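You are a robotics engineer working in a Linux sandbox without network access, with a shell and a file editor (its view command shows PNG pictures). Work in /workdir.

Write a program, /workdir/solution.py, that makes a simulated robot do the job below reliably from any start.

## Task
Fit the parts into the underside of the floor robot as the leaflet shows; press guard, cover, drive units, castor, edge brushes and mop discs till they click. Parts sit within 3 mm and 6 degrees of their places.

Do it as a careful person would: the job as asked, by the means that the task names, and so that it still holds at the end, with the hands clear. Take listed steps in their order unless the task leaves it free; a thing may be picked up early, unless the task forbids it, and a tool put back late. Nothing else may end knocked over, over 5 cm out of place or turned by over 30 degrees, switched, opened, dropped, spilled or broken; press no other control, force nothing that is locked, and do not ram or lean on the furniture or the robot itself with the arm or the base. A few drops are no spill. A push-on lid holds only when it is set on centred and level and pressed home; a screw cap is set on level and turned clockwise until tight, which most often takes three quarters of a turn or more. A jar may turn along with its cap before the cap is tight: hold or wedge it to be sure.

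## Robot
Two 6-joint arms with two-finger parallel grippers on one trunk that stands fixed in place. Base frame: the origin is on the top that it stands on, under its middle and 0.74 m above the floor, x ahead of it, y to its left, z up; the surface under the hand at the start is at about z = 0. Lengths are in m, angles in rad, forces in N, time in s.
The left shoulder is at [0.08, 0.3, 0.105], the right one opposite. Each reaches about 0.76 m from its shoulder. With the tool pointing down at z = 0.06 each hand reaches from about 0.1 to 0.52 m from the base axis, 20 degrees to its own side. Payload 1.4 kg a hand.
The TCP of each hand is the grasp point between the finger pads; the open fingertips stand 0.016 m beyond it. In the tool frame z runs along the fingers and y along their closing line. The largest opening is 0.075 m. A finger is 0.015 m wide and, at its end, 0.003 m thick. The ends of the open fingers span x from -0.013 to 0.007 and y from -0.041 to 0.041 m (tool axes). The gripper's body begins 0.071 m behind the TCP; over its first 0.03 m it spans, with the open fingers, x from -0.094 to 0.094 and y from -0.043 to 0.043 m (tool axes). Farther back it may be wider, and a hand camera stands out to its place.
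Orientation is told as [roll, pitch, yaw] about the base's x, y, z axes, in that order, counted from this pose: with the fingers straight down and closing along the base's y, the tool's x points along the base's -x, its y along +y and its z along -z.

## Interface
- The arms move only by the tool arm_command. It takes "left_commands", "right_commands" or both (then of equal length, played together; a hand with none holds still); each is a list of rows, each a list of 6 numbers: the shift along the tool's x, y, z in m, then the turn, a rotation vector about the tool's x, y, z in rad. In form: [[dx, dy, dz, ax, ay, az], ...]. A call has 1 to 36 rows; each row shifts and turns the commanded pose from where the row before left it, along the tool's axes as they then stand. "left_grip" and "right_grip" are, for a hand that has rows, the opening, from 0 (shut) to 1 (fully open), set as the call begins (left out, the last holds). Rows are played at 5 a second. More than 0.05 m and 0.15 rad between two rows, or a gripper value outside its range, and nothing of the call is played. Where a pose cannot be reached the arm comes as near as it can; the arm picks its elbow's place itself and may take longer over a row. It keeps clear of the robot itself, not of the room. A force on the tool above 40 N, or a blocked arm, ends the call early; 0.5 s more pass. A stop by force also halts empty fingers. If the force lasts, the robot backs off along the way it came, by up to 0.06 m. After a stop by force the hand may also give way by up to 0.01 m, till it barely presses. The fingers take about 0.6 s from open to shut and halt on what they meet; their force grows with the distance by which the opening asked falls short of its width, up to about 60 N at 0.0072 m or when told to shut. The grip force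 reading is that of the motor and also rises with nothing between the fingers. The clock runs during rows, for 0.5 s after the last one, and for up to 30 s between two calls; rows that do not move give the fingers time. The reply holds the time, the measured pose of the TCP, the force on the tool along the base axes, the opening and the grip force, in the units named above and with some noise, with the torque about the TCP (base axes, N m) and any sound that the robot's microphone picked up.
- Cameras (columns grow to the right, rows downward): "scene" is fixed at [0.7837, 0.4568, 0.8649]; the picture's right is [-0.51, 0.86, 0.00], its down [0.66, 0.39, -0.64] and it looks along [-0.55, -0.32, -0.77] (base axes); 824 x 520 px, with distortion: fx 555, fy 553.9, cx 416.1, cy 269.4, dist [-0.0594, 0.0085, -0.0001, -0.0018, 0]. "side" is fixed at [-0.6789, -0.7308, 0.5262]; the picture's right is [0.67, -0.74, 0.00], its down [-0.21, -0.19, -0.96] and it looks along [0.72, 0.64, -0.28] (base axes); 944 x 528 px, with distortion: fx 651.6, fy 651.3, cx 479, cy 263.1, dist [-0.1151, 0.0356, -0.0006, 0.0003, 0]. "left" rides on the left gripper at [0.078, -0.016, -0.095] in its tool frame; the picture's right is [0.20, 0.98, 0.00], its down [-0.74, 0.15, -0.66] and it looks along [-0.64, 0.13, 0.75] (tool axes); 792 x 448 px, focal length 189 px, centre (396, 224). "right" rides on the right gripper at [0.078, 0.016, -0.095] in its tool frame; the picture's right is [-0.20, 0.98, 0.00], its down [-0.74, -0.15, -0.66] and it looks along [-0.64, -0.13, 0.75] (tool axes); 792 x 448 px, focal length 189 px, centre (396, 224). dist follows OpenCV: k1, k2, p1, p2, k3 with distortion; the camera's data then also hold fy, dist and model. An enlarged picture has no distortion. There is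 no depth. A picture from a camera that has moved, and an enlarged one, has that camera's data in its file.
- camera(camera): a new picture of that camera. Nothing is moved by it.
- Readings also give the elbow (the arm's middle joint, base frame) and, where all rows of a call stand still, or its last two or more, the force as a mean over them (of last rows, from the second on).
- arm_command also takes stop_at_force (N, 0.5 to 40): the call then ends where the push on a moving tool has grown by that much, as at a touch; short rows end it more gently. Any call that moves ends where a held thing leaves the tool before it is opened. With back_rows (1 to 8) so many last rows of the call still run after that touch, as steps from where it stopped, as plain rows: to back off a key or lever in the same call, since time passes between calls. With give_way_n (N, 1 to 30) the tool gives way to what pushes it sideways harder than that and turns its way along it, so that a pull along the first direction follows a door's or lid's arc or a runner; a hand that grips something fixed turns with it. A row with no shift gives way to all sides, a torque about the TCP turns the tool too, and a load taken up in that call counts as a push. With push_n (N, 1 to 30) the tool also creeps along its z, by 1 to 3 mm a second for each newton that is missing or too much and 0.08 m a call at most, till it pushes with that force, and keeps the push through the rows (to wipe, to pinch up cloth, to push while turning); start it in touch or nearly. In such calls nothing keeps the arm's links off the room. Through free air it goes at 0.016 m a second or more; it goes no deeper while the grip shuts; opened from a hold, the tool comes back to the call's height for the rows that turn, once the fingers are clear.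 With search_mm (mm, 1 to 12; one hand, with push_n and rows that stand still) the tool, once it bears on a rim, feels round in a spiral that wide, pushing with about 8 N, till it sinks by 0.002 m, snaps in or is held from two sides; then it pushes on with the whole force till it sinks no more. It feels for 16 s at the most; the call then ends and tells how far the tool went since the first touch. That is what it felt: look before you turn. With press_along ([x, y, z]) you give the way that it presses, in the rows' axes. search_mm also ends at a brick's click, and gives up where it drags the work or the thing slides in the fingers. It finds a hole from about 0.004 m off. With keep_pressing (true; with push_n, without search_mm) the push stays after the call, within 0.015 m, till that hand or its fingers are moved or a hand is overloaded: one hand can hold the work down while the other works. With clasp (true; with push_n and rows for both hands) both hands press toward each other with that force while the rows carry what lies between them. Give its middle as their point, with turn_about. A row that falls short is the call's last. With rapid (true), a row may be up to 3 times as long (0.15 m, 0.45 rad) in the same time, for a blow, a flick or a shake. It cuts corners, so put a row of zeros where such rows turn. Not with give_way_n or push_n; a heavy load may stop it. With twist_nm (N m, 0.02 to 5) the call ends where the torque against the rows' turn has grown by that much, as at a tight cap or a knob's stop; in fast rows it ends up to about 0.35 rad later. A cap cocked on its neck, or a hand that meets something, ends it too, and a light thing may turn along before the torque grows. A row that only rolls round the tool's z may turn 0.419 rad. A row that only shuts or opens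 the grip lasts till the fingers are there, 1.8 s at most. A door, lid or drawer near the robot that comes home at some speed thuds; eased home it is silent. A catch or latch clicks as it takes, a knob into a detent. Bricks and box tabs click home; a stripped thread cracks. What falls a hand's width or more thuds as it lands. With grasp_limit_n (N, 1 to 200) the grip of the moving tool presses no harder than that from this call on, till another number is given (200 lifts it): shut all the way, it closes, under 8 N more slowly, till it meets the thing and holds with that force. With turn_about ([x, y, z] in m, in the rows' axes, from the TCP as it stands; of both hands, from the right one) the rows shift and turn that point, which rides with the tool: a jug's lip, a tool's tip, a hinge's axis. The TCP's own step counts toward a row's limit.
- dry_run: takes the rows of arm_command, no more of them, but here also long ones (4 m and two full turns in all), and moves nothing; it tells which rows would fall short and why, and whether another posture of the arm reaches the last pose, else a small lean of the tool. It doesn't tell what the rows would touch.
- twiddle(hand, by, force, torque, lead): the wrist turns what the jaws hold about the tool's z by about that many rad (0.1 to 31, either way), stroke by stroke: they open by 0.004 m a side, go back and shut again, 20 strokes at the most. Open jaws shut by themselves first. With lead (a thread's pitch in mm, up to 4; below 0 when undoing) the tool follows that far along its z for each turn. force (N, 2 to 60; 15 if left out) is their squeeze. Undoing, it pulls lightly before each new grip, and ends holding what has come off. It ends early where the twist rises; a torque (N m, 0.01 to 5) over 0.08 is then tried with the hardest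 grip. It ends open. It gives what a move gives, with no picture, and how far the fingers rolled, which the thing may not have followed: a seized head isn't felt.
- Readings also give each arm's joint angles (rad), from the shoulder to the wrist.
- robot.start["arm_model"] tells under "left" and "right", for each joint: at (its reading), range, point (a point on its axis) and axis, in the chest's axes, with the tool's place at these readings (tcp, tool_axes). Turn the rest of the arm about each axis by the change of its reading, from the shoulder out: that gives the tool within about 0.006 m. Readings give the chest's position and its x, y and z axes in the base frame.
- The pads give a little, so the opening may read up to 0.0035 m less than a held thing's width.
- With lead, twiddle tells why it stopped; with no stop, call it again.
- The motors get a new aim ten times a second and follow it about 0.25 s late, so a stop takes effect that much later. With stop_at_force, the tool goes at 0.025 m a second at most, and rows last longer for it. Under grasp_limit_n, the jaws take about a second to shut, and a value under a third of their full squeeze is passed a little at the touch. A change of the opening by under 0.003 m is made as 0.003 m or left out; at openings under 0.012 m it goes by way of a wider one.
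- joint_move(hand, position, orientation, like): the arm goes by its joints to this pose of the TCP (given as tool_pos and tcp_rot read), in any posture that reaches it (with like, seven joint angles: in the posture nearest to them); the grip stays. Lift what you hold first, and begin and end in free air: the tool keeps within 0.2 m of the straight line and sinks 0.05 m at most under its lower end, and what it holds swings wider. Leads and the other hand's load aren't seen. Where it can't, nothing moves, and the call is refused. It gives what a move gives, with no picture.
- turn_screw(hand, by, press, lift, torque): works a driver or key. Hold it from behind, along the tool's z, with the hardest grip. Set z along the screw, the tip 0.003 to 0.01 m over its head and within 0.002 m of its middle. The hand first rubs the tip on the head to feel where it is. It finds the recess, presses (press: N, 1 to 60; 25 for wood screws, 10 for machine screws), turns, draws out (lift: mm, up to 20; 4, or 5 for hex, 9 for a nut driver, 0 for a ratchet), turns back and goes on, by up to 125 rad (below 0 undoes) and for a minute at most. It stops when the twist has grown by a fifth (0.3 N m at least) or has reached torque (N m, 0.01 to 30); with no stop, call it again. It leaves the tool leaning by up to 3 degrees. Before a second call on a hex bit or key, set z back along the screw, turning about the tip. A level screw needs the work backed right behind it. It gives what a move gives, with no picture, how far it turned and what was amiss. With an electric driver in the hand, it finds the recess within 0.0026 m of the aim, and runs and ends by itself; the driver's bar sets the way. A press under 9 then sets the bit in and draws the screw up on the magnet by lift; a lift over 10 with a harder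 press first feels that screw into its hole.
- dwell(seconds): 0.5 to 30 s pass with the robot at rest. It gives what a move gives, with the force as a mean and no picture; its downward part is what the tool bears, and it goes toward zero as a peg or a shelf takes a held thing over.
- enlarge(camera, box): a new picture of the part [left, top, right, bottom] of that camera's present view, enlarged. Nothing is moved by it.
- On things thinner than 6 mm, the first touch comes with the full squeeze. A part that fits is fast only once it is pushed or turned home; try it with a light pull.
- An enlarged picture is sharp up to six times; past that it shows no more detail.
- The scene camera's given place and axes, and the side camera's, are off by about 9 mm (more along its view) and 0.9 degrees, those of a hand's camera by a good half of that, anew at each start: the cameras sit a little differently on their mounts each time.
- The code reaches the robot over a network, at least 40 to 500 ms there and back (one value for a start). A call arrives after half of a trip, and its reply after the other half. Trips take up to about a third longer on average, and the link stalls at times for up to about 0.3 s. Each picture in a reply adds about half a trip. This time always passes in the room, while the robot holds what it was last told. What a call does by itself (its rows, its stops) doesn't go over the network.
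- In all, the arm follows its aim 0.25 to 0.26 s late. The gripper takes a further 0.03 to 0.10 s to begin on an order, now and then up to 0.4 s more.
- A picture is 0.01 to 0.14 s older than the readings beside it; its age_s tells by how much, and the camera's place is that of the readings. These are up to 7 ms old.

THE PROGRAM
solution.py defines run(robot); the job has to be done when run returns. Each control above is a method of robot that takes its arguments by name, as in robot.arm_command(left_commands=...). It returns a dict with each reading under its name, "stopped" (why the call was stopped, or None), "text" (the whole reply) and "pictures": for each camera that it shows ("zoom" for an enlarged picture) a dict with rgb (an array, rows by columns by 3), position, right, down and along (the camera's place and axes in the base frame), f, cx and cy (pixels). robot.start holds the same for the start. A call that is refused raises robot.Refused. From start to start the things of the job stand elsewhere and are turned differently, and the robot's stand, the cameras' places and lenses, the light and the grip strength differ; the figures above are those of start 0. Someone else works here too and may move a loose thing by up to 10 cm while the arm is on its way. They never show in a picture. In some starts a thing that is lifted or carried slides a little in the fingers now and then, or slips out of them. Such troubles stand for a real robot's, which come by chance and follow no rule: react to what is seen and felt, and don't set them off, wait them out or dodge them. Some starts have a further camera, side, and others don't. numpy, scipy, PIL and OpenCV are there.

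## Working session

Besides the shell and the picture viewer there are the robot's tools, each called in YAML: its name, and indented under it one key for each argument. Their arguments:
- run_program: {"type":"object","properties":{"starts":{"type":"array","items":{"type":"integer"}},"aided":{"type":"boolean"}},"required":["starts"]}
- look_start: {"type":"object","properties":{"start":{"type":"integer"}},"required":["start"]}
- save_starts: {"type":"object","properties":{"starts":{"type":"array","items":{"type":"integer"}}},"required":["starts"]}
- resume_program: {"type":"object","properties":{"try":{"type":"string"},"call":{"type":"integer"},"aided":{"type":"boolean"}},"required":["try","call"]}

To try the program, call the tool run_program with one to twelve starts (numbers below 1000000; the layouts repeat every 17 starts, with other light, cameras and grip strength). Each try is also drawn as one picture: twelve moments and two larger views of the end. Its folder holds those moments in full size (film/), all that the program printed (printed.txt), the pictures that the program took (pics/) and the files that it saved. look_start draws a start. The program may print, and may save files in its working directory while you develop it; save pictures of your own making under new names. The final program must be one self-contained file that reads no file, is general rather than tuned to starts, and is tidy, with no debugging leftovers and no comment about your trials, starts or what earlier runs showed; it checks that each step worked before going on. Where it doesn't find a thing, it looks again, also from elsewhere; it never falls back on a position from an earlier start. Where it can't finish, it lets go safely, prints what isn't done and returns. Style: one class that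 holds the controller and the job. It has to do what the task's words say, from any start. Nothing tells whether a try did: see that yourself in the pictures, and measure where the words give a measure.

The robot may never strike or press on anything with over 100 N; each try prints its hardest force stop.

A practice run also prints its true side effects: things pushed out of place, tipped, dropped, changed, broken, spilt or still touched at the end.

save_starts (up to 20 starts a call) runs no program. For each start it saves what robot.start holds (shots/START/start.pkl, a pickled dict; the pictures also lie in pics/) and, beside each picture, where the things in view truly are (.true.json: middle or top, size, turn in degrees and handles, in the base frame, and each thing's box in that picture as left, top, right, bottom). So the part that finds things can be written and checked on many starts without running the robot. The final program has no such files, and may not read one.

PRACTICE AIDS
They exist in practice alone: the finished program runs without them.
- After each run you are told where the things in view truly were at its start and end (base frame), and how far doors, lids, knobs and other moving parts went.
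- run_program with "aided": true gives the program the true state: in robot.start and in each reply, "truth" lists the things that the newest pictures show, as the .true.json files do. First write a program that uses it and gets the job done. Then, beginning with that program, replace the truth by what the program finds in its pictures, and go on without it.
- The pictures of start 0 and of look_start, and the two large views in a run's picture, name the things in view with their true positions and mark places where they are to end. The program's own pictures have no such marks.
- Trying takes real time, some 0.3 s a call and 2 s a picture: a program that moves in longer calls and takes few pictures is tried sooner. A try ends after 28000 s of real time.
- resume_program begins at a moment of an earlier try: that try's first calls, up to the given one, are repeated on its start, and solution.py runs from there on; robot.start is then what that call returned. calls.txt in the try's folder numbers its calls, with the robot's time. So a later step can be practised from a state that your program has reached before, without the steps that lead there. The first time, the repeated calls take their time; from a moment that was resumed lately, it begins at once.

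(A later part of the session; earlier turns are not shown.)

run_program:
  starts: [221,223,224,225,227,228,229,230,232,233,234,237]

```text
start 221: the program ran to its end; ended at 1343 s after 712 calls; force stops 0; side effects: none; picture: runs/034_start221/film.png
truly, at the start (base frame, m): floor robot middle [0.343, 0.17, 0.049], turned -90.0 degrees; brush roller middle [0.455, 0.416, 0.028], turned 101.0 degrees; battery pack middle [0.292, 0.421, 0.028], turned 178.0 degrees; dust box middle [0.33, -0.04, 0.029], turned -90.0 degrees; filter cassette middle [0.485, -0.18, 0.022], turned -17.0 degrees; roller guard middle [0.375, 0.44, 0.019], turned -90.0 degrees; battery cover middle [0.195, 0.39, 0.018], turned 149.0 degrees; drive unit middle [0.435, -0.02, 0.039], turned -90.0 degrees; edge brush middle [0.287, 0.5, 0.023], turned -90.0 degrees; mop disc middle [0.144, -0.072, 0.011], turned -118.0 degrees; drive unit middle [0.427, -0.09, 0.026], turned 44.0 degrees; edge brush middle [0.207, 0.534, 0.023], turned -81.0 degrees; mop disc middle [0.256, -0.038, 0.023], turned -6.0 degrees; ball castor middle [0.382, -0.191, 0.026], turned -141.0 degrees; floor robot board middle [0.335, 0.17, 0.006], turned -90.0 degrees; floor robot leaflet middle [0.612, 0.173, 0.133], turned -91.0 degrees
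truly, at the end (base frame, m): floor robot middle [0.343, 0.17, 0.049], turned -90.0 degrees; brush roller middle [0.34, 0.17, 0.076], turned -90.0 degrees; battery pack middle [0.41, 0.17, 0.066], turned -90.0 degrees; dust box middle [0.263, 0.171, 0.067], turned -90.0 degrees; filter cassette middle [0.263, 0.171, 0.084], turned 90.0 degrees; roller guard middle [0.341, 0.17, 0.081], turned 90.0 degrees; battery cover middle [0.411, 0.17, 0.08], turned -90.0 degrees; drive unit middle [0.339, 0.278, 0.077], turned -90.0 degrees; edge brush middle [0.422, 0.093, 0.085], turned -151.0 degrees; mop disc middle [0.261, 0.101, 0.085], turned -14.0 degrees; drive unit middle [0.339, 0.062, 0.077], turned 91.0 degrees; edge brush middle [0.419, 0.257, 0.085], turned -113.0 degrees; mop disc middle [0.261, 0.239, 0.085], turned 25.0 degrees; ball castor middle [0.459, 0.17, 0.073], turned -176.0 degrees; floor robot board middle [0.335, 0.17, 0.006], turned -90.0 degrees
truly, parts that move: teal card box right back ear turns from 90 (shut) to 0 (open) degrees: 0 at the start, 0 to 0 on the way, 0 at the end; teal card box right lid wing turns from 90 (shut) to 0 (open) degrees: 0 at the start, 0 to 0 on the way, 0 at the end; teal card box right front ear turns from 90 (shut) to 0 (open) degrees: -0 at the start, -0 to -0 on the way, -0 at the end; teal card box right side turns from 90 (shut) to 0 (open) degrees: 0 at the start, 0 to 0 on the way, 0 at the end
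All parts are fitted.
real 1159

start 223: the program ran to its end; ended at 2002 s after 975 calls; force stops 0; side effects: none; picture: runs/034_start223/film.png
truly, at the start (base frame, m): floor robot middle [0.342, -0.017, 0.049], turned 95.0 degrees; brush roller middle [0.45, 0.24, 0.028], turned -90.0 degrees; battery pack middle [0.3, 0.185, 0.028], turned -90.0 degrees; dust box middle [0.33, -0.24, 0.029], turned -90.0 degrees; filter cassette middle [0.428, -0.411, 0.022], turned -55.0 degrees; roller guard middle [0.375, 0.24, 0.019], turned -90.0 degrees; battery cover middle [0.03, 0.135, 0.006], turned -140.0 degrees; drive unit middle [0.435, -0.22, 0.039], turned -90.0 degrees; edge brush middle [0.287, 0.27, 0.023], turned -4.0 degrees; mop disc middle [0.182, -0.225, 0.023], turned -99.0 degrees; drive unit middle [0.414, -0.292, 0.026], turned 30.0 degrees; edge brush middle [0.195, 0.346, 0.023], turned 104.0 degrees; mop disc middle [0.213, -0.342, 0.023], turned -123.0 degrees; ball castor middle [0.326, -0.503, 0.014], turned 74.0 degrees; floor robot board middle [0.335, -0.03, 0.006], turned -90.0 degrees; floor robot leaflet middle [0.605, -0.03, 0.133], turned -90.0 degrees
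truly, at the end (base frame, m): floor robot middle [0.342, -0.017, 0.049], turned 95.0 degrees; brush roller middle [0.344, -0.017, 0.076], turned 94.0 degrees; battery pack middle [0.274, -0.023, 0.066], turned -85.0 degrees; dust box middle [0.422, -0.01, 0.067], turned -85.0 degrees; filter cassette middle [0.423, -0.011, 0.084], turned 94.0 degrees; roller guard middle [0.344, -0.017, 0.081], turned -86.0 degrees; battery cover middle [0.274, -0.022, 0.08], turned -85.0 degrees; drive unit middle [0.355, -0.124, 0.077], turned -86.0 degrees; edge brush middle [0.246, 0.056, 0.085], turned -58.0 degrees; mop disc middle [0.418, 0.058, 0.085], turned -61.0 degrees; drive unit middle [0.337, 0.091, 0.077], turned 95.0 degrees; edge brush middle [0.264, -0.115, 0.085], turned -13.0 degrees; mop disc middle [0.429, -0.079, 0.085], turned 78.0 degrees; ball castor middle [0.226, -0.026, 0.073], turned 17.0 degrees
truly, parts that move: teal card box right front ear turns from 90 (shut) to 0 (open) degrees: -0 at the start, -0 to -0 on the way, -0 at the end; teal card box right lid wing turns from 90 (shut) to 0 (open) degrees: 0 at the start, 0 to 0 on the way, 0 at the end; teal card box right back ear turns from 90 (shut) to 0 (open) degrees: 0 at the start, 0 to 0 on the way, 0 at the end; teal card box right side turns from 90 (shut) to 0 (open) degrees: 0 at the start, 0 to 0 on the way, 0 at the end
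Trying again: the left arm was stopped on its way.
Trying again: the fingers do not get around the drive unit.
Trying again: the left arm was stopped on its way.
All parts are fitted.
real 1599

start 224: the program ran to its end; ended at 1524 s after 697 calls; force stops 0; side effects: none; picture: runs/034_start224/film.png
truly, at the start (base frame, m): floor robot middle [0.343, 0.17, 0.049], turned -90.0 degrees; brush roller middle [0.505, 0.442, 0.025], turned -155.0 degrees; battery pack middle [0.3, 0.385, 0.028], turned -90.0 degrees; dust box middle [0.33, -0.04, 0.029], turned -90.0 degrees; filter cassette middle [0.345, -0.147, 0.022], turned -157.0 degrees; roller guard middle [0.375, 0.44, 0.019], turned -90.0 degrees; battery cover middle [0.207, 0.362, 0.018], turned -163.0 degrees; drive unit middle [0.435, -0.02, 0.039], turned -90.0 degrees; edge brush middle [0.306, 0.521, 0.023], turned 83.0 degrees; mop disc middle [0.199, -0.17, 0.023], turned 79.0 degrees; drive unit middle [0.414, -0.218, 0.026], turned -94.0 degrees; edge brush middle [0.187, 0.51, 0.023], turned -169.0 degrees; mop disc middle [0.123, -0.046, 0.011], turned 61.0 degrees; ball castor middle [0.487, -0.131, 0.026], turned 67.0 degrees; floor robot board middle [0.335, 0.17, 0.006], turned -90.0 degrees; floor robot leaflet middle [0.605, 0.17, 0.133], turned -90.0 degrees
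truly, at the end (base frame, m): floor robot middle [0.343, 0.17, 0.049], turned -90.0 degrees; brush roller middle [0.341, 0.17, 0.076], turned -90.0 degrees; battery pack middle [0.41, 0.171, 0.066], turned -90.0 degrees; dust box middle [0.263, 0.17, 0.067], turned -90.0 degrees; filter cassette middle [0.263, 0.17, 0.084], turned -90.0 degrees; roller guard middle [0.341, 0.17, 0.081], turned -90.0 degrees; battery cover middle [0.411, 0.17, 0.08], turned -90.0 degrees; drive unit middle [0.339, 0.062, 0.077], turned -90.0 degrees; edge brush middle [0.429, 0.079, 0.085], turned 22.0 degrees; mop disc middle [0.261, 0.239, 0.085], turned 138.0 degrees; drive unit middle [0.339, 0.278, 0.077], turned -90.0 degrees; edge brush middle [0.429, 0.247, 0.085], turned 23.0 degrees; mop disc middle [0.261, 0.101, 0.085], turned 90.0 degrees; ball castor middle [0.459, 0.17, 0.073], turned 131.0 degrees; floor robot board middle [0.335, 0.17, 0.006], turned -90.0 degrees
All parts are fitted.
real 1296

start 225: the program ran to its end; ended at 1886 s after 871 calls; force stops 0; side effects: none; picture: runs/034_start225/film.png
truly, at the start (base frame, m): floor robot middle [0.339, 0.09, 0.049], turned -90.0 degrees; brush roller middle [0.444, 0.361, 0.028], turned -90.0 degrees; battery pack middle [0.295, 0.305, 0.028], turned -90.0 degrees; dust box middle [0.327, -0.12, 0.029], turned -90.0 degrees; filter cassette middle [0.385, -0.209, 0.022], turned -96.0 degrees; roller guard middle [0.367, 0.402, 0.019], turned 86.0 degrees; battery cover middle [0.02, 0.159, 0.006], turned -113.0 degrees; drive unit middle [0.432, -0.099, 0.039], turned -90.0 degrees; edge brush middle [0.286, 0.436, 0.023], turned 77.0 degrees; mop disc middle [0.143, -0.219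, 0.011], turned -110.0 degrees; drive unit middle [0.466, -0.151, 0.026], turned 74.0 degrees; edge brush middle [0.175, 0.46, 0.023], turned -58.0 degrees; mop disc middle [0.24, -0.138, 0.023], turned 76.0 degrees; ball castor middle [0.508, -0.345, 0.014], turned -71.0 degrees; floor robot board middle [0.331, 0.09, 0.006], turned -90.0 degrees; floor robot leaflet middle [0.605, 0.07, 0.133], turned -90.0 degrees
truly, at the end (base frame, m): floor robot middle [0.339, 0.09, 0.049], turned -90.0 degrees; brush roller middle [0.337, 0.091, 0.076], turned -90.0 degrees; battery pack middle [0.407, 0.091, 0.066], turned -89.0 degrees; dust box middle [0.259, 0.09, 0.067], turned -90.0 degrees; filter cassette middle [0.259, 0.089, 0.084], turned -90.0 degrees; roller guard middle [0.337, 0.09, 0.081], turned -90.0 degrees; battery cover middle [0.407, 0.091, 0.08], turned -90.0 degrees; drive unit middle [0.336, -0.018, 0.077], turned -90.0 degrees; edge brush middle [0.421, 0.167, 0.085], turned -1.0 degrees; mop disc middle [0.257, 0.159, 0.085], turned -110.0 degrees; drive unit middle [0.334, 0.198, 0.077], turned 90.0 degrees; edge brush middle [0.415, 0.006, 0.085], turned -80.0 degrees; mop disc middle [0.258, 0.021, 0.085], turned 89.0 degrees; ball castor middle [0.455, 0.091, 0.073], turned -108.0 degrees
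truly, parts that move: teal card box right side turns from 90 (shut) to 0 (open) degrees: 0 at the start, 0 to 0 on the way, 0 at the end; teal card box right front ear turns from 90 (shut) to 0 (open) degrees: -0 at the start, -0 to -0 on the way, -0 at the end
Trying again: the castor cannot be brought to its place as it lies.
All parts are fitted.
real 1533

start 227: the program ran to its end; ended at 1807 s after 813 calls; force stops 0; side effects: none; picture: runs/034_start227/film.png
truly, at the start (base frame, m): floor robot middle [0.342, 0.193, 0.049], turned -90.0 degrees; brush roller middle [0.498, 0.512, 0.026], turned -58.0 degrees; battery pack middle [0.302, 0.43, 0.028], turned 77.0 degrees; dust box middle [0.33, -0.017, 0.029], turned -90.0 degrees; filter cassette middle [0.359, -0.139, 0.022], turned 104.0 degrees; roller guard middle [0.373, 0.463, 0.019], turned -90.0 degrees; battery cover middle [0.133, 0.429, 0.012], turned -26.0 degrees; drive unit middle [0.458, 0.013, 0.026], turned 58.0 degrees; edge brush middle [0.285, 0.523, 0.023], turned -90.0 degrees; mop disc middle [0.141, -0.033, 0.011], turned 106.0 degrees; drive unit middle [0.485, -0.159, 0.026], turned -50.0 degrees; edge brush middle [0.15, 0.54, 0.013], turned 8.0 degrees; mop disc middle [0.165, -0.154, 0.019], turned -110.0 degrees; ball castor middle [0.298, -0.091, 0.026], turned 77.0 degrees
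truly, at the end (base frame, m): floor robot middle [0.342, 0.193, 0.049], turned -90.0 degrees; brush roller middle [0.34, 0.193, 0.076], turned -90.0 degrees; battery pack middle [0.409, 0.194, 0.066], turned 90.0 degrees; dust box middle [0.262, 0.193, 0.067], turned -90.0 degrees; filter cassette middle [0.262, 0.193, 0.084], turned 90.0 degrees; roller guard middle [0.34, 0.193, 0.081], turned -90.0 degrees; battery cover middle [0.41, 0.193, 0.08], turned 90.0 degrees; drive unit middle [0.337, 0.301, 0.077], turned 91.0 degrees; edge brush middle [0.421, 0.116, 0.085], turned -150.0 degrees; mop disc middle [0.26, 0.123, 0.085], turned 32.0 degrees; drive unit middle [0.338, 0.085, 0.077], turned 90.0 degrees; edge brush middle [0.423, 0.285, 0.085], turned -166.0 degrees; mop disc middle [0.259, 0.261, 0.085], turned -25.0 degrees; ball castor middle [0.458, 0.193, 0.073], turned 93.0 degrees; floor robot board middle [0.334, 0.193, 0.006], turned -90.0 degrees
All parts are fitted.
real 1508

start 228: the program ran to its end; ended at 2270 s after 968 calls; force stops 0; side effects: none; picture: runs/034_start228/film.png
truly, at the start (base frame, m): floor robot middle [0.343, -0.23, 0.049], turned -90.0 degrees; brush roller middle [0.465, 0.099, 0.028], turned -63.0 degrees; battery pack middle [0.3, -0.015, 0.028], turned -90.0 degrees; dust box middle [0.33, -0.44, 0.029], turned -90.0 degrees; filter cassette middle [0.316, -0.626, 0.02], turned 25.0 degrees; roller guard middle [0.375, 0.04, 0.019], turned -90.0 degrees; battery cover middle [0.135, -0.03, 0.012], turned 32.0 degrees; drive unit middle [0.401, -0.436, 0.026], turned -171.0 degrees; edge brush middle [0.287, 0.1, 0.023], turned -90.0 degrees; mop disc middle [0.129, -0.487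, 0.011], turned 80.0 degrees; drive unit middle [0.511, -0.489, 0.022], turned 0.0 degrees; edge brush middle [0.132, 0.119, 0.011], turned -35.0 degrees; mop disc middle [0.224, -0.506, 0.023], turned -47.0 degrees; ball castor middle [0.433, -0.599, 0.026], turned -7.0 degrees; floor robot board middle [0.335, -0.23, 0.006], turned -90.0 degrees; floor robot leaflet middle [0.605, -0.23, 0.133], turned -90.0 degrees
truly, at the end (base frame, m): floor robot middle [0.343, -0.23, 0.049], turned -90.0 degrees; brush roller middle [0.341, -0.23, 0.076], turned -90.0 degrees; battery pack middle [0.411, -0.231, 0.066], turned 90.0 degrees; dust box middle [0.263, -0.231, 0.067], turned 89.0 degrees; filter cassette middle [0.263, -0.231, 0.084], turned -91.0 degrees; roller guard middle [0.341, -0.23, 0.081], turned -90.0 degrees; battery cover middle [0.411, -0.23, 0.08], turned -90.0 degrees; drive unit middle [0.339, -0.338, 0.077], turned 90.0 degrees; edge brush middle [0.434, -0.146, 0.085], turned 91.0 degrees; mop disc middle [0.261, -0.161, 0.085], turned -175.0 degrees; drive unit middle [0.339, -0.122, 0.077], turned 90.0 degrees; edge brush middle [0.419, -0.312, 0.085], turned -109.0 degrees; mop disc middle [0.261, -0.299, 0.085], turned -32.0 degrees; ball castor middle [0.459, -0.23, 0.073], turned 121.0 degrees; floor robot board middle [0.335, -0.23, 0.006], turned -90.0 degrees
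Trying again: the drive unit cannot be brought to its place as it lies.
Trying again: the drive unit is not where it was.
All parts are fitted.
real 1742

start 229: the program ran to its end; ended at 1809 s after 962 calls; force stops 0; side effects: none; picture: runs/034_start229/film.png
truly, at the start (base frame, m): floor robot middle [0.343, -0.13, 0.049], turned -90.0 degrees; brush roller middle [0.486, 0.168, 0.027], turned 127.0 degrees; battery pack middle [0.297, 0.118, 0.028], turned -173.0 degrees; dust box middle [0.33, -0.34, 0.029], turned -90.0 degrees; filter cassette middle [0.338, -0.513, 0.022], turned -16.0 degrees; roller guard middle [0.383, 0.182, 0.019], turned 92.0 degrees; battery cover middle [0.166, 0.137, 0.016], turned 46.0 degrees; drive unit middle [0.42, -0.324, 0.026], turned -8.0 degrees; edge brush middle [0.302, 0.219, 0.023], turned 108.0 degrees; mop disc middle [0.235, -0.335, 0.023], turned -90.0 degrees; drive unit middle [0.336, -0.426, 0.026], turned -6.0 degrees; edge brush middle [0.144, -0.008, 0.013], turned -151.0 degrees; mop disc middle [0.187, -0.412, 0.023], turned 169.0 degrees; ball castor middle [0.452, -0.511, 0.026], turned 104.0 degrees; floor robot board middle [0.335, -0.13, 0.006], turned -90.0 degrees
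truly, at the end (base frame, m): floor robot middle [0.343, -0.13, 0.049], turned -90.0 degrees; brush roller middle [0.34, -0.131, 0.076], turned -90.0 degrees; battery pack middle [0.41, -0.13, 0.066], turned -90.0 degrees; dust box middle [0.263, -0.131, 0.067], turned 90.0 degrees; filter cassette middle [0.264, -0.131, 0.084], turned 90.0 degrees; roller guard middle [0.341, -0.13, 0.081], turned -90.0 degrees; battery cover middle [0.411, -0.13, 0.08], turned 90.0 degrees; drive unit middle [0.339, -0.022, 0.077], turned 90.0 degrees; edge brush middle [0.431, -0.051, 0.085], turned 46.0 degrees; mop disc middle [0.261, -0.061, 0.085], turned -2.0 degrees; drive unit middle [0.339, -0.238, 0.077], turned 90.0 degrees; edge brush middle [0.432, -0.209, 0.085], turned 130.0 degrees; mop disc middle [0.261, -0.199, 0.085], turned 170.0 degrees; ball castor middle [0.459, -0.13, 0.073], turned -131.0 degrees; floor robot board middle [0.335, -0.13, 0.006], turned -90.0 degrees
All parts are fitted.
real 1488

start 230: the program ran to its end; ended at 1481 s after 771 calls; force stops 0; side effects: none; picture: runs/034_start230/film.png
truly, at the start (base frame, m): floor robot middle [0.343, 0.17, 0.049], turned -90.0 degrees; brush roller middle [0.49, 0.524, 0.027], turned -22.0 degrees; battery pack middle [0.3, 0.385, 0.028], turned -90.0 degrees; dust box middle [0.33, -0.04, 0.029], turned -90.0 degrees; filter cassette middle [0.309, -0.198, 0.022], turned -85.0 degrees; roller guard middle [0.375, 0.44, 0.019], turned -90.0 degrees; battery cover middle [0.163, 0.4, 0.015], turned 68.0 degrees; drive unit middle [0.454, -0.052, 0.026], turned -101.0 degrees; edge brush middle [0.303, 0.558, 0.023], turned -96.0 degrees; mop disc middle [0.235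, -0.035, 0.023], turned -90.0 degrees; drive unit middle [0.388, -0.09, 0.026], turned 177.0 degrees; edge brush middle [0.157, 0.571, 0.014], turned 174.0 degrees; mop disc middle [0.137, -0.031, 0.011], turned 176.0 degrees; ball castor middle [0.458, -0.168, 0.026], turned 176.0 degrees
truly, at the end (base frame, m): floor robot middle [0.343, 0.17, 0.049], turned -90.0 degrees; brush roller middle [0.341, 0.17, 0.076], turned -90.0 degrees; battery pack middle [0.411, 0.171, 0.066], turned -90.0 degrees; dust box middle [0.263, 0.171, 0.067], turned -90.0 degrees; filter cassette middle [0.263, 0.17, 0.084], turned 90.0 degrees; roller guard middle [0.341, 0.17, 0.081], turned -90.0 degrees; battery cover middle [0.411, 0.17, 0.08], turned 90.0 degrees; drive unit middle [0.339, 0.062, 0.077], turned -90.0 degrees; edge brush middle [0.419, 0.089, 0.085], turned -116.0 degrees; mop disc middle [0.261, 0.101, 0.085], turned -82.0 degrees; drive unit middle [0.339, 0.278, 0.077], turned 90.0 degrees; edge brush middle [0.425, 0.246, 0.085], turned -9.0 degrees; mop disc middle [0.261, 0.239, 0.085], turned 115.0 degrees; ball castor middle [0.459, 0.17, 0.073], turned -49.0 degrees; floor robot board middle [0.335, 0.17, 0.006], turned -90.0 degrees
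Trying again: the left arm was stopped on its way.
All parts are fitted.
real 1246

start 232: the program ran to its end; ended at 2435 s after 717 calls; force stops 0; side effects: none; picture: runs/034_start232/film.png
truly, at the start (base frame, m): floor robot middle [0.343, 0.17, 0.049], turned -90.0 degrees; brush roller middle [0.503, 0.521, 0.025], turned -61.0 degrees; battery pack middle [0.3, 0.385, 0.028], turned -90.0 degrees; dust box middle [0.337, -0.034, 0.029], turned -81.0 degrees; filter cassette middle [0.345, -0.126, 0.022], turned -52.0 degrees; roller guard middle [0.384, 0.447, 0.019], turned -96.0 degrees; battery cover middle [0.13, 0.066, 0.006], turned 81.0 degrees; drive unit middle [0.435, -0.02, 0.039], turned -90.0 degrees; edge brush middle [0.287, 0.5, 0.023], turned -90.0 degrees; mop disc middle [0.167, -0.031, 0.02], turned 116.0 degrees; drive unit middle [0.362, -0.232, 0.024], turned -90.0 degrees; edge brush middle [0.12, 0.46, 0.011], turned -125.0 degrees; mop disc middle [0.2, -0.146, 0.023], turned 126.0 degrees; ball castor middle [0.442, -0.1, 0.026], turned 127.0 degrees; floor robot board middle [0.335, 0.17, 0.006], turned -90.0 degrees; floor robot leaflet middle [0.609, 0.175, 0.133], turned -91.0 degrees
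truly, at the end (base frame, m): floor robot middle [0.343, 0.17, 0.049], turned -90.0 degrees; brush roller middle [0.573, 0.511, 0.016], turned -55.0 degrees; battery pack middle [0.3, 0.385, 0.028], turned -90.0 degrees; dust box middle [0.337, -0.034, 0.029], turned -81.0 degrees; filter cassette middle [0.345, -0.126, 0.022], turned -52.0 degrees; roller guard middle [0.384, 0.447, 0.019], turned -96.0 degrees; battery cover middle [0.13, 0.066, 0.006], turned 81.0 degrees; drive unit middle [0.435, -0.02, 0.039], turned -90.0 degrees; edge brush middle [0.287, 0.5, 0.023], turned -90.0 degrees; mop disc middle [0.167, -0.031, 0.02], turned 116.0 degrees; drive unit middle [0.362, -0.232, 0.024], turned -90.0 degrees; edge brush middle [0.12, 0.46, 0.011], turned -125.0 degrees; mop disc middle [0.2, -0.146, 0.023], turned 126.0 degrees; ball castor middle [0.441, -0.099, 0.026], turned 123.0 degrees; floor robot board middle [0.335, 0.17, 0.006], turned -90.0 degrees
Trying again: the brush roller is not where it was.
Stopping: a brush roller was not found.
Not fitted: brush roller, roller guard, battery, battery cover, drive unit, drive unit, castor, dust box, filter, edge brush, edge brush, mop disc, mop disc.
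real 1629

start 233: the program ran to its end; ended at 1594 s after 848 calls; force stops 0; side effects: none; picture: runs/034_start233/film.png
truly, at the start (base frame, m): floor robot middle [0.343, -0.23, 0.049], turned -90.0 degrees; brush roller middle [0.481, 0.084, 0.027], turned -144.0 degrees; battery pack middle [0.3, -0.015, 0.028], turned -90.0 degrees; dust box middle [0.352, -0.446, 0.029], turned -92.0 degrees; filter cassette middle [0.355, -0.575, 0.022], turned -23.0 degrees; roller guard middle [0.375, 0.04, 0.019], turned -90.0 degrees; battery cover middle [0.082, -0.117, 0.006], turned 99.0 degrees; drive unit middle [0.451, -0.433, 0.026], turned 103.0 degrees; edge brush middle [0.287, 0.1, 0.023], turned -90.0 degrees; mop disc middle [0.14, -0.511, 0.011], turned 76.0 degrees; drive unit middle [0.435, -0.49, 0.039], turned -90.0 degrees; edge brush middle [0.146, 0.042, 0.013], turned -23.0 degrees; mop disc middle [0.23, -0.488, 0.023], turned -168.0 degrees; ball castor middle [0.493, -0.567, 0.026], turned -121.0 degrees
truly, at the end (base frame, m): floor robot middle [0.343, -0.23, 0.049], turned -90.0 degrees; brush roller middle [0.341, -0.23, 0.076], turned -90.0 degrees; battery pack middle [0.411, -0.23, 0.066], turned -90.0 degrees; dust box middle [0.263, -0.23, 0.067], turned 90.0 degrees; filter cassette middle [0.263, -0.23, 0.084], turned 90.0 degrees; roller guard middle [0.341, -0.23, 0.081], turned -90.0 degrees; battery cover middle [0.411, -0.23, 0.08], turned 90.0 degrees; drive unit middle [0.339, -0.122, 0.077], turned 90.0 degrees; edge brush middle [0.42, -0.141, 0.085], turned -135.0 degrees; mop disc middle [0.261, -0.161, 0.085], turned 152.0 degrees; drive unit middle [0.339, -0.338, 0.077], turned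 90.0 degrees; edge brush middle [0.421, -0.309, 0.085], turned -136.0 degrees; mop disc middle [0.261, -0.299, 0.085], turned -152.0 degrees; ball castor middle [0.459, -0.23, 0.073], turned 115.0 degrees; floor robot board middle [0.335, -0.23, 0.006], turned -90.0 degrees
All parts are fitted.
real 1493

start 234: the program ran to its end; ended at 1884 s after 893 calls; force stops 0; side effects: none; picture: runs/034_start234/film.png
truly, at the start (base frame, m): floor robot middle [0.343, 0.17, 0.049], turned -90.0 degrees; brush roller middle [0.466, 0.536, 0.027], turned -69.0 degrees; battery pack middle [0.287, 0.409, 0.028], turned -81.0 degrees; dust box middle [0.33, -0.04, 0.029], turned -90.0 degrees; filter cassette middle [0.327, -0.18, 0.022], turned 79.0 degrees; roller guard middle [0.375, 0.44, 0.019], turned -90.0 degrees; battery cover middle [0.095, 0.466, 0.006], turned -85.0 degrees; drive unit middle [0.482, -0.027, 0.026], turned 0.0 degrees; edge brush middle [0.297, 0.521, 0.023], turned 157.0 degrees; mop disc middle [0.251, -0.03, 0.023], turned -15.0 degrees; drive unit middle [0.411, -0.084, 0.026], turned 29.0 degrees; edge brush middle [0.205, 0.364, 0.023], turned 151.0 degrees; mop disc middle [0.192, -0.144, 0.023], turned -63.0 degrees; ball castor middle [0.47, -0.13, 0.026], turned -132.0 degrees; teal card box right front ear middle [-0.027, 0.363, -0.103], turned to -0.0 degrees (shut 90.0, open 0.0); thumb nut middle [-0.028, 0.505, -0.22], turned -90.0 degrees
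truly, at the end (base frame, m): floor robot middle [0.343, 0.17, 0.049], turned -90.0 degrees; brush roller middle [0.34, 0.17, 0.076], turned -90.0 degrees; battery pack middle [0.41, 0.171, 0.066], turned 90.0 degrees; dust box middle [0.263, 0.171, 0.067], turned -90.0 degrees; filter cassette middle [0.262, 0.171, 0.084], turned 90.0 degrees; roller guard middle [0.341, 0.17, 0.081], turned 90.0 degrees; battery cover middle [0.411, 0.17, 0.08], turned -90.0 degrees; drive unit middle [0.339, 0.062, 0.077], turned 91.0 degrees; edge brush middle [0.419, 0.082, 0.085], turned -56.0 degrees; mop disc middle [0.261, 0.101, 0.085], turned -153.0 degrees; drive unit middle [0.339, 0.278, 0.077], turned 90.0 degrees; edge brush middle [0.426, 0.262, 0.085], turned 179.0 degrees; mop disc middle [0.261, 0.239, 0.085], turned -141.0 degrees; ball castor middle [0.459, 0.17, 0.073], turned 178.0 degrees; floor robot board middle [0.335, 0.17, 0.006], turned -90.0 degrees
truly, parts that move: teal card box right front ear turns from 90 (shut) to 0 (open) degrees: -0 at the start, -0 to -0 on the way, -0 at the end; teal card box right back ear turns from 90 (shut) to 0 (open) degrees: 0 at the start, 0 to 0 on the way, 0 at the end; teal card box right side turns from 90 (shut) to 0 (open) degrees: 0 at the start, 0 to 0 on the way, 0 at the end
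Trying again: the roller guard is not where it was.
Trying again: the drive unit is not held as it should be.
All parts are fitted.
real 1619

start 237: the program ran to its end; ended at 1977 s after 831 calls; force stops 0; side effects: none; picture: runs/034_start237/film.png
truly, at the start (base frame, m): floor robot middle [0.343, -0.23, 0.049], turned -90.0 degrees; brush roller middle [0.5, 0.107, 0.026], turned 132.0 degrees; battery pack middle [0.303, 0.046, 0.028], turned -67.0 degrees; dust box middle [0.33, -0.44, 0.029], turned -90.0 degrees; filter cassette middle [0.351, -0.617, 0.022], turned 42.0 degrees; roller guard middle [0.375, 0.04, 0.019], turned -90.0 degrees; battery cover middle [0.143, -0.034, 0.013], turned 154.0 degrees; drive unit middle [0.456, -0.418, 0.026], turned 35.0 degrees; edge brush middle [0.292, 0.138, 0.023], turned -82.0 degrees; mop disc middle [0.139, -0.523, 0.011], turned -41.0 degrees; drive unit middle [0.444, -0.635, 0.023], turned -90.0 degrees; edge brush middle [0.205, 0.112, 0.023], turned 54.0 degrees; mop disc middle [0.253, -0.564, 0.023], turned 140.0 degrees; ball castor middle [0.385, -0.517, 0.026], turned 114.0 degrees; floor robot board middle [0.335, -0.23, 0.006], turned -90.0 degrees
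truly, at the end (base frame, m): floor robot middle [0.343, -0.23, 0.049], turned -90.0 degrees; brush roller middle [0.341, -0.23, 0.076], turned -90.0 degrees; battery pack middle [0.411, -0.23, 0.066], turned -90.0 degrees; dust box middle [0.262, -0.231, 0.067], turned 90.0 degrees; filter cassette middle [0.263, -0.23, 0.084], turned 90.0 degrees; roller guard middle [0.341, -0.23, 0.081], turned -90.0 degrees; battery cover middle [0.411, -0.23, 0.08], turned 90.0 degrees; drive unit middle [0.339, -0.338, 0.077], turned 90.0 degrees; edge brush middle [0.433, -0.143, 0.085], turned 112.0 degrees; mop disc middle [0.261, -0.161, 0.085], turned 33.0 degrees; drive unit middle [0.339, -0.122, 0.077], turned 91.0 degrees; edge brush middle [0.421, -0.32, 0.085], turned -36.0 degrees; mop disc middle [0.261, -0.299, 0.085], turned -130.0 degrees; ball castor middle [0.459, -0.23, 0.073], turned 138.0 degrees; floor robot board middle [0.335, -0.23, 0.006], turned -90.0 degrees
All parts are fitted.
real 1491
```

```bash
cd /workdir; sed -n '/found brush roller/,$p' runs/034_start232/log.txt | grep -E "^>>|confirm|part q" | cut -c1-110 | awk '!/\[\]$/ || NR<12' | head -50; ls runs/034_start232/v* | tail -8
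```

```text
>> 118 found brush roller [494. 505.   6.] 7 0.6
>> 118 brush roller left grip [ -0.  -2.   4.  -0. -16. 179.] cost 2.3 total 6.8 from [494. 505.   9.] tilt 7 
    part q 0.06 c 0.26 e 0.11 s 0.06 n 247 [  3.7   2.3   1.6  -2.    3.2 -11.7] [0.0, 0.01, 0.01, 0.0]
    part q 0.09 c 0.22 e 0.19 s 0.19 n 235 [ 1.5 -0.1  1.2  5.2 -2.9 50.9] [0.0, 0.02, 0.02, 0.01]
    part q 0.18 c 0.33 e 0.32 s 0.22 n 285 [ 39.9  -2.5  -7.5 -21.7 -18.8   5.3] [0.0, 0.06, 0.06, 0.06]
>> 123 TROUBLE the brush roller is not where it was
>> 132 patch 0 [0.49 0.51 0.  ] 2 [('brush rol', 0.34)]
    confirm q 0.30 c 0.48 e 0.43 s 0.33 n 294 [ 0.5 -5.1  0.2 -2.5 -1.3 -1.4]
    confirm q 0.28 c 0.46 e 0.41 s 0.34 n 282 [ 3.1 -6.7  2.8 -0.5  0.1 -0.5]
>> 143 patch 1 [0.49 0.51 0.  ] 2 [('brush rol', 0.31)]
    confirm q 0.23 c 0.33 e 0.41 s 0.34 n 289 [-0.4 -1.8 -2.5 -0.8  3.6 -2. ]
>> 151 patch 2 [0.54 0.52 0.  ] 2 [('brush rol', 0.38)]
    confirm q 0.31 c 0.51 e 0.44 s 0.37 n 266 [-1.2  1.8  5.6 -0.7  2.1  0.5]
    confirm q 0.27 c 0.30 e 0.50 s 0.36 n 296 [-2.8  1.3 -0.7 -4.9  1.1  0.4]
    confirm q 0.28 c 0.51 e 0.39 s 0.29 n 256 [-0.3  3.9  0.3  0.   1.7  3. ]
    confirm q 0.38 c 0.48 e 0.55 s 0.44 n 274 [-6.4  1.8  0.3  2.3 -2.4  0. ]
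>> 298 patch 26 [0.54 0.52 0.  ] 2 [('brush rol', 0.34)]
    confirm q 0.26 c 0.49 e 0.37 s 0.31 n 287 [-2.1 -3.7 -0.6  1.1  2.6  2. ]
    confirm q 0.26 c 0.44 e 0.39 s 0.33 n 295 [-9.3 -2.6 -0.5 -2.1 -0.5 -0.1]
    confirm q 0.34 c 0.44 e 0.51 s 0.38 n 262 [ 2.9 -0.5 -1.8 -0.1  0.2  4.9]
>> 434 patch 0 [0.49 0.51 0.  ] 2 [('brush rol', 0.32)]
    confirm q 0.28 c 0.39 e 0.45 s 0.32 n 264 [-4.2  1.4  0.2 -1.2 -1.4 -0.6]
    confirm q 0.29 c 0.36 e 0.49 s 0.35 n 187 [-4.6 -5.5 -2.7 -1.5  4.  -0.4]
>> 451 patch 2 [0.54 0.52 0.  ] 2 [('brush rol', 0.37)]
    confirm q 0.26 c 0.44 e 0.39 s 0.33 n 290 [-0.2 -3.8  0.2  0.8  3.   0.1]
    confirm q 0.30 c 0.59 e 0.39 s 0.31 n 270 [ 3.6 -2.5  3.4  1.3  3.1  1.8]
runs/034_start232/v0162_confirm.jpg
runs/034_start232/v0301_confirm.jpg
runs/034_start232/v0303_confirm.jpg
runs/034_start232/v0305_confirm.jpg
runs/034_start232/v0436_confirm.jpg
runs/034_start232/v0440_confirm.jpg
runs/034_start232/v0453_confirm.jpg
runs/034_start232/v0455_confirm.jpg
```

```bash
cd /workdir; ls runs | tail -30; wc -l dev/src/*
```

```text
029_start177
029_start179
029_start183
030_start174
031_start174
032_start183
033_start205
033_start206
033_start208
033_start209
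033_start212
033_start214
033_start215
033_start216
033_start217
033_start218
033_start219
033_start220
034_start221
034_start223
034_start224
034_start225
034_start227
034_start228
034_start229
034_start230
034_start232
034_start233
034_start234
034_start237
    91 dev/src/a_geom.py
   144 dev/src/b_shapes.py
   102 dev/src/c_models.py
   247 dev/src/d_vision.py
   197 dev/src/e_arm.py
   163 dev/src/f_parts.py
   256 dev/src/g_control.py
   156 dev/src/h_look.py
   137 dev/src/i_search.py
   150 dev/src/j_plan.py
   344 dev/src/k_job.py
  1987 total
```

```bash
cd /workdir; cat dev/src/i_search*
```

```text
    # -------------------------------------------------------- searching

    def ground(self, spots):
        """The height of the table, the board or the floor robot under each spot."""
        on_board = (np.abs(carry(inverse(self.board), spots)[:, :2]) < BOARD_HALF).all(1)
        on_deck = norm((spots - self.deck[:3, 3])[:, :2]) < 0.137
        return np.where(on_deck, DECK_HEIGHT, on_board * BOARD_HEIGHT)

    def uneven(self, kind, place):
        """Whether a part that lies there may well lie tilted."""
        middle = kind.model.centre
        levels = self.ground(carry(place, middle + 1.2 * (kind.corners - middle)))
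        return np.ptp(levels) > 0 or levels[0] == DECK_HEIGHT

    def patch_spots(self, middle, with_deck):
        """The spots of a square patch where a missing part may lie."""
        spots = middle + np.mgrid[-15:16, -15:16, 0:1].reshape(3, -1).T * 8 * MM
        spots[:, 2] = self.ground(spots)
        free = clearances(spots + [0, 0, 11 * MM], 0.0, self.obstacles()) > 3 * MM
        return spots[free & (with_deck | (spots[:, 2] < DECK_HEIGHT))]

    def patch_views(self, spots, tried):
        """Two views of the spots, if possible by the hand on their side."""
        views = []
        for arm in self.arms[::1 if spots[:, 1].mean() > 0 else -1]:
            for _ in range(2 - len(views)):
                with suppress(RuntimeError):
                    view = self.view_from_elsewhere(arm, spots[::len(spots) // 40 + 1] + [0, 0, 0.02], 0.27, tried)
                    views.append(self.covered(view))
                    views[-1].blockers.append((self.deck_model.hulls, self.deck))
        return views

    def examine(self, start, views):
        """The fit of a kind of part to the views, near a pose at which it may lie."""
        kind = start.kind
        tilt, height = (0.16, 6 * MM) if self.uneven(kind, start.pose) else (0.03, 2 * MM)
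        covariance = np.diag([5 * MM, 5 * MM, height, tilt, tilt, 0.12]) ** 2
        guess = anneal(kind.sketch, start.pose, covariance, views)
        if guess.score < 0.4:
            return Record(kind=kind, pose=guess.pose, quality=0.0)
        place = refine(kind.model, guess.pose, views, np.linalg.inv(covariance), (6, 4, 3), start.pose).pose
        places = look_alikes(kind, place)
        fits = [[verify(kind.model, each, view) for view in views] for each in places]
        best = np.argmax([sum(found.merit for found in each) for each in fits])
        return Record(kind=kind, pose=places[best], quality=np.mean([found.quality for found in fits[best]]))

    def recognise(self, spots, views, missing, finds):
        """Adds to finds the fits of the missing parts to the likeliest places among the spots."""
        def sure():
            return [find for _, find in self.allot(missing, finds) if find.quality > SURE]

        def wanted(kind):
            return sum(part.kind is kind for part in missing) > sum(find.kind is kind for find in sure())

        def barring(kind):
            return [find for find in sure() if find.kind is kind or find.quality > TRUSTED]

        tried, known = [], None
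        while known != len(sure()):
            known, starts = len(sure()), []
            for kind, side in [(kind, side) for kind in self.kinds for side in kind.sides if wanted(kind)]:
                taken = [body for find in barring(kind) for body in placed(find.kind.bulks, find.pose)]
                free = spots[clearances(spots + [0, 0, 11 * MM], 0.0, taken) > 6 * MM]
                count = 36 if abs(side[2, 2]) < 0.5 else 1 if kind.round else 18
                stances = resting(kind, side, np.arange(count) * np.pi / 18)
                starts += [Record(kind=kind, pose=start, score=score) for start, score in
                           prospects(kind.sketch, stances, free, views, 4 * MM, 2 + len(kind.seats)) if score > 0.08]
            for start in sorted(starts, key=lambda start: -start.score):
                new = not any(other.kind is start.kind and np.allclose(other.pose, start.pose) for other in tried)
                if new and wanted(start.kind) and not any(overlap(start, find) for find in barring(start.kind)):
                    tried.append(start)
                    finds.append(self.examine(start, views))

    def allot(self, missing, finds):
        """Pairs of a missing part and the best find of its kind that nothing else lies on."""
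        pairs, taken = [], [part for part in self.parts if part.pose is not None and part.seat is None]
        for find in sorted(finds, key=lambda find: -find.quality):
            vacant = [part for part in missing if part.kind is find.kind and all(part is not other for other, _ in pairs)]
            fitted = [part for part in self.parts if part.kind is find.kind and part.seat is not None]
            if vacant and find.quality > SEEN and not any(overlap(find, other) for other in taken + fitted):
                pairs.append((vacant[0], find))
                taken.append(find)
        return pairs

    def confirm(self, find, tried):
        """Settles a doubtful find by a closer look."""
        find.quality = 0.0
        for arm in self.arms[::1 if find.pose[1, 3] > 0 else -1]:
            with suppress(RuntimeError):
                view = self.covered(self.view_from_elsewhere(arm, carry(find.pose, find.kind.corners), 0.2, tried))
                view.blockers.append((self.deck_model.hulls, self.deck))
                found = locate(find.kind.model, find.pose, np.diag([3 * MM] * 3 + [0.05] * 3) ** 2, [view])
                self.trace("confirm", view, find.kind.model, found, find.pose)
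                if found.quality > 0.38 and found.edge > 0.65:
                    find.pose, find.quality = found.pose, max(found.quality, SURE + 0.01)
                return

    def survey(self, missing, finds, tried):
        """Looks over the table, patch by patch and twice if need be, until there is a sure find for each part."""
        lasts = [part.last[:3, 3] * [1, 1, 0] for part in missing if part.last is not None]
        middles = sorted(lasts + self.patches(), key=lambda at: min([norm(at - last) for last in lasts], default=0))
        for number, middle in enumerate(lasts + 2 * middles):
            spots = self.patch_spots(middle, bool(lasts))
            views = self.patch_views(spots, tried) if len(spots) > 30 else []
            if views:
                self.recognise(spots, views, missing, finds)
            self.trace("patch", number, middle.round(2), len(views), [(f.kind.name[:9], round(float(f.quality), 2)) for _, f in self.allot(missing, finds)])
            while True:
                pairs = self.allot(missing, finds)
                doubtful = [find for _, find in pairs if find.quality <= SURE]
                if not doubtful or (len(pairs) < len(missing) and number < len(middles)):
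                    break
                self.confirm(doubtful[-1], tried)
            if len(pairs) == len(missing):
                break
        return pairs

    def search(self):
        """Finds the parts whose places are not known. Raises LookupError if one is nowhere to be seen."""
        missing, tried = [part for part in self.parts if part.pose is None], []
        pairs = self.survey(missing, [], tried)
        if len(pairs) < len(missing):
            pairs = self.survey(missing, [find for _, find in pairs if find.quality > TRUSTED], tried)
        for part, find in pairs:
            part.pose, part.last = find.pose, None
            self.trace("found", part.kind.name, (part.pose[:3, 3] * 1e3).round(), round(np.degrees(tilt_of(part.pose))), round(find.quality, 2))
        for part in missing:
            if part.pose is None:
                raise LookupError(f"a {part.kind.name} was not found")

    def patches(self):
        """The middles of the patches around the board, the likeliest first."""
        middles = np.array(list(product(np.arange(-0.6, 0.61, 0.24), np.arange(-0.44, 0.45, 0.22), [0])))
        middles = middles[np.argsort(norm((np.abs(middles) - [0.28, 0, 0]) * [1, 0.9, 1]) + 0.1 * middles[:, 1])]
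        middles = carry(self.board, middles)
        return [m for m in middles if min(norm(m[:2] - [0.06, y]) for y in (0.3, -0.3)) < 0.66 and m[0] > -0.15]
```

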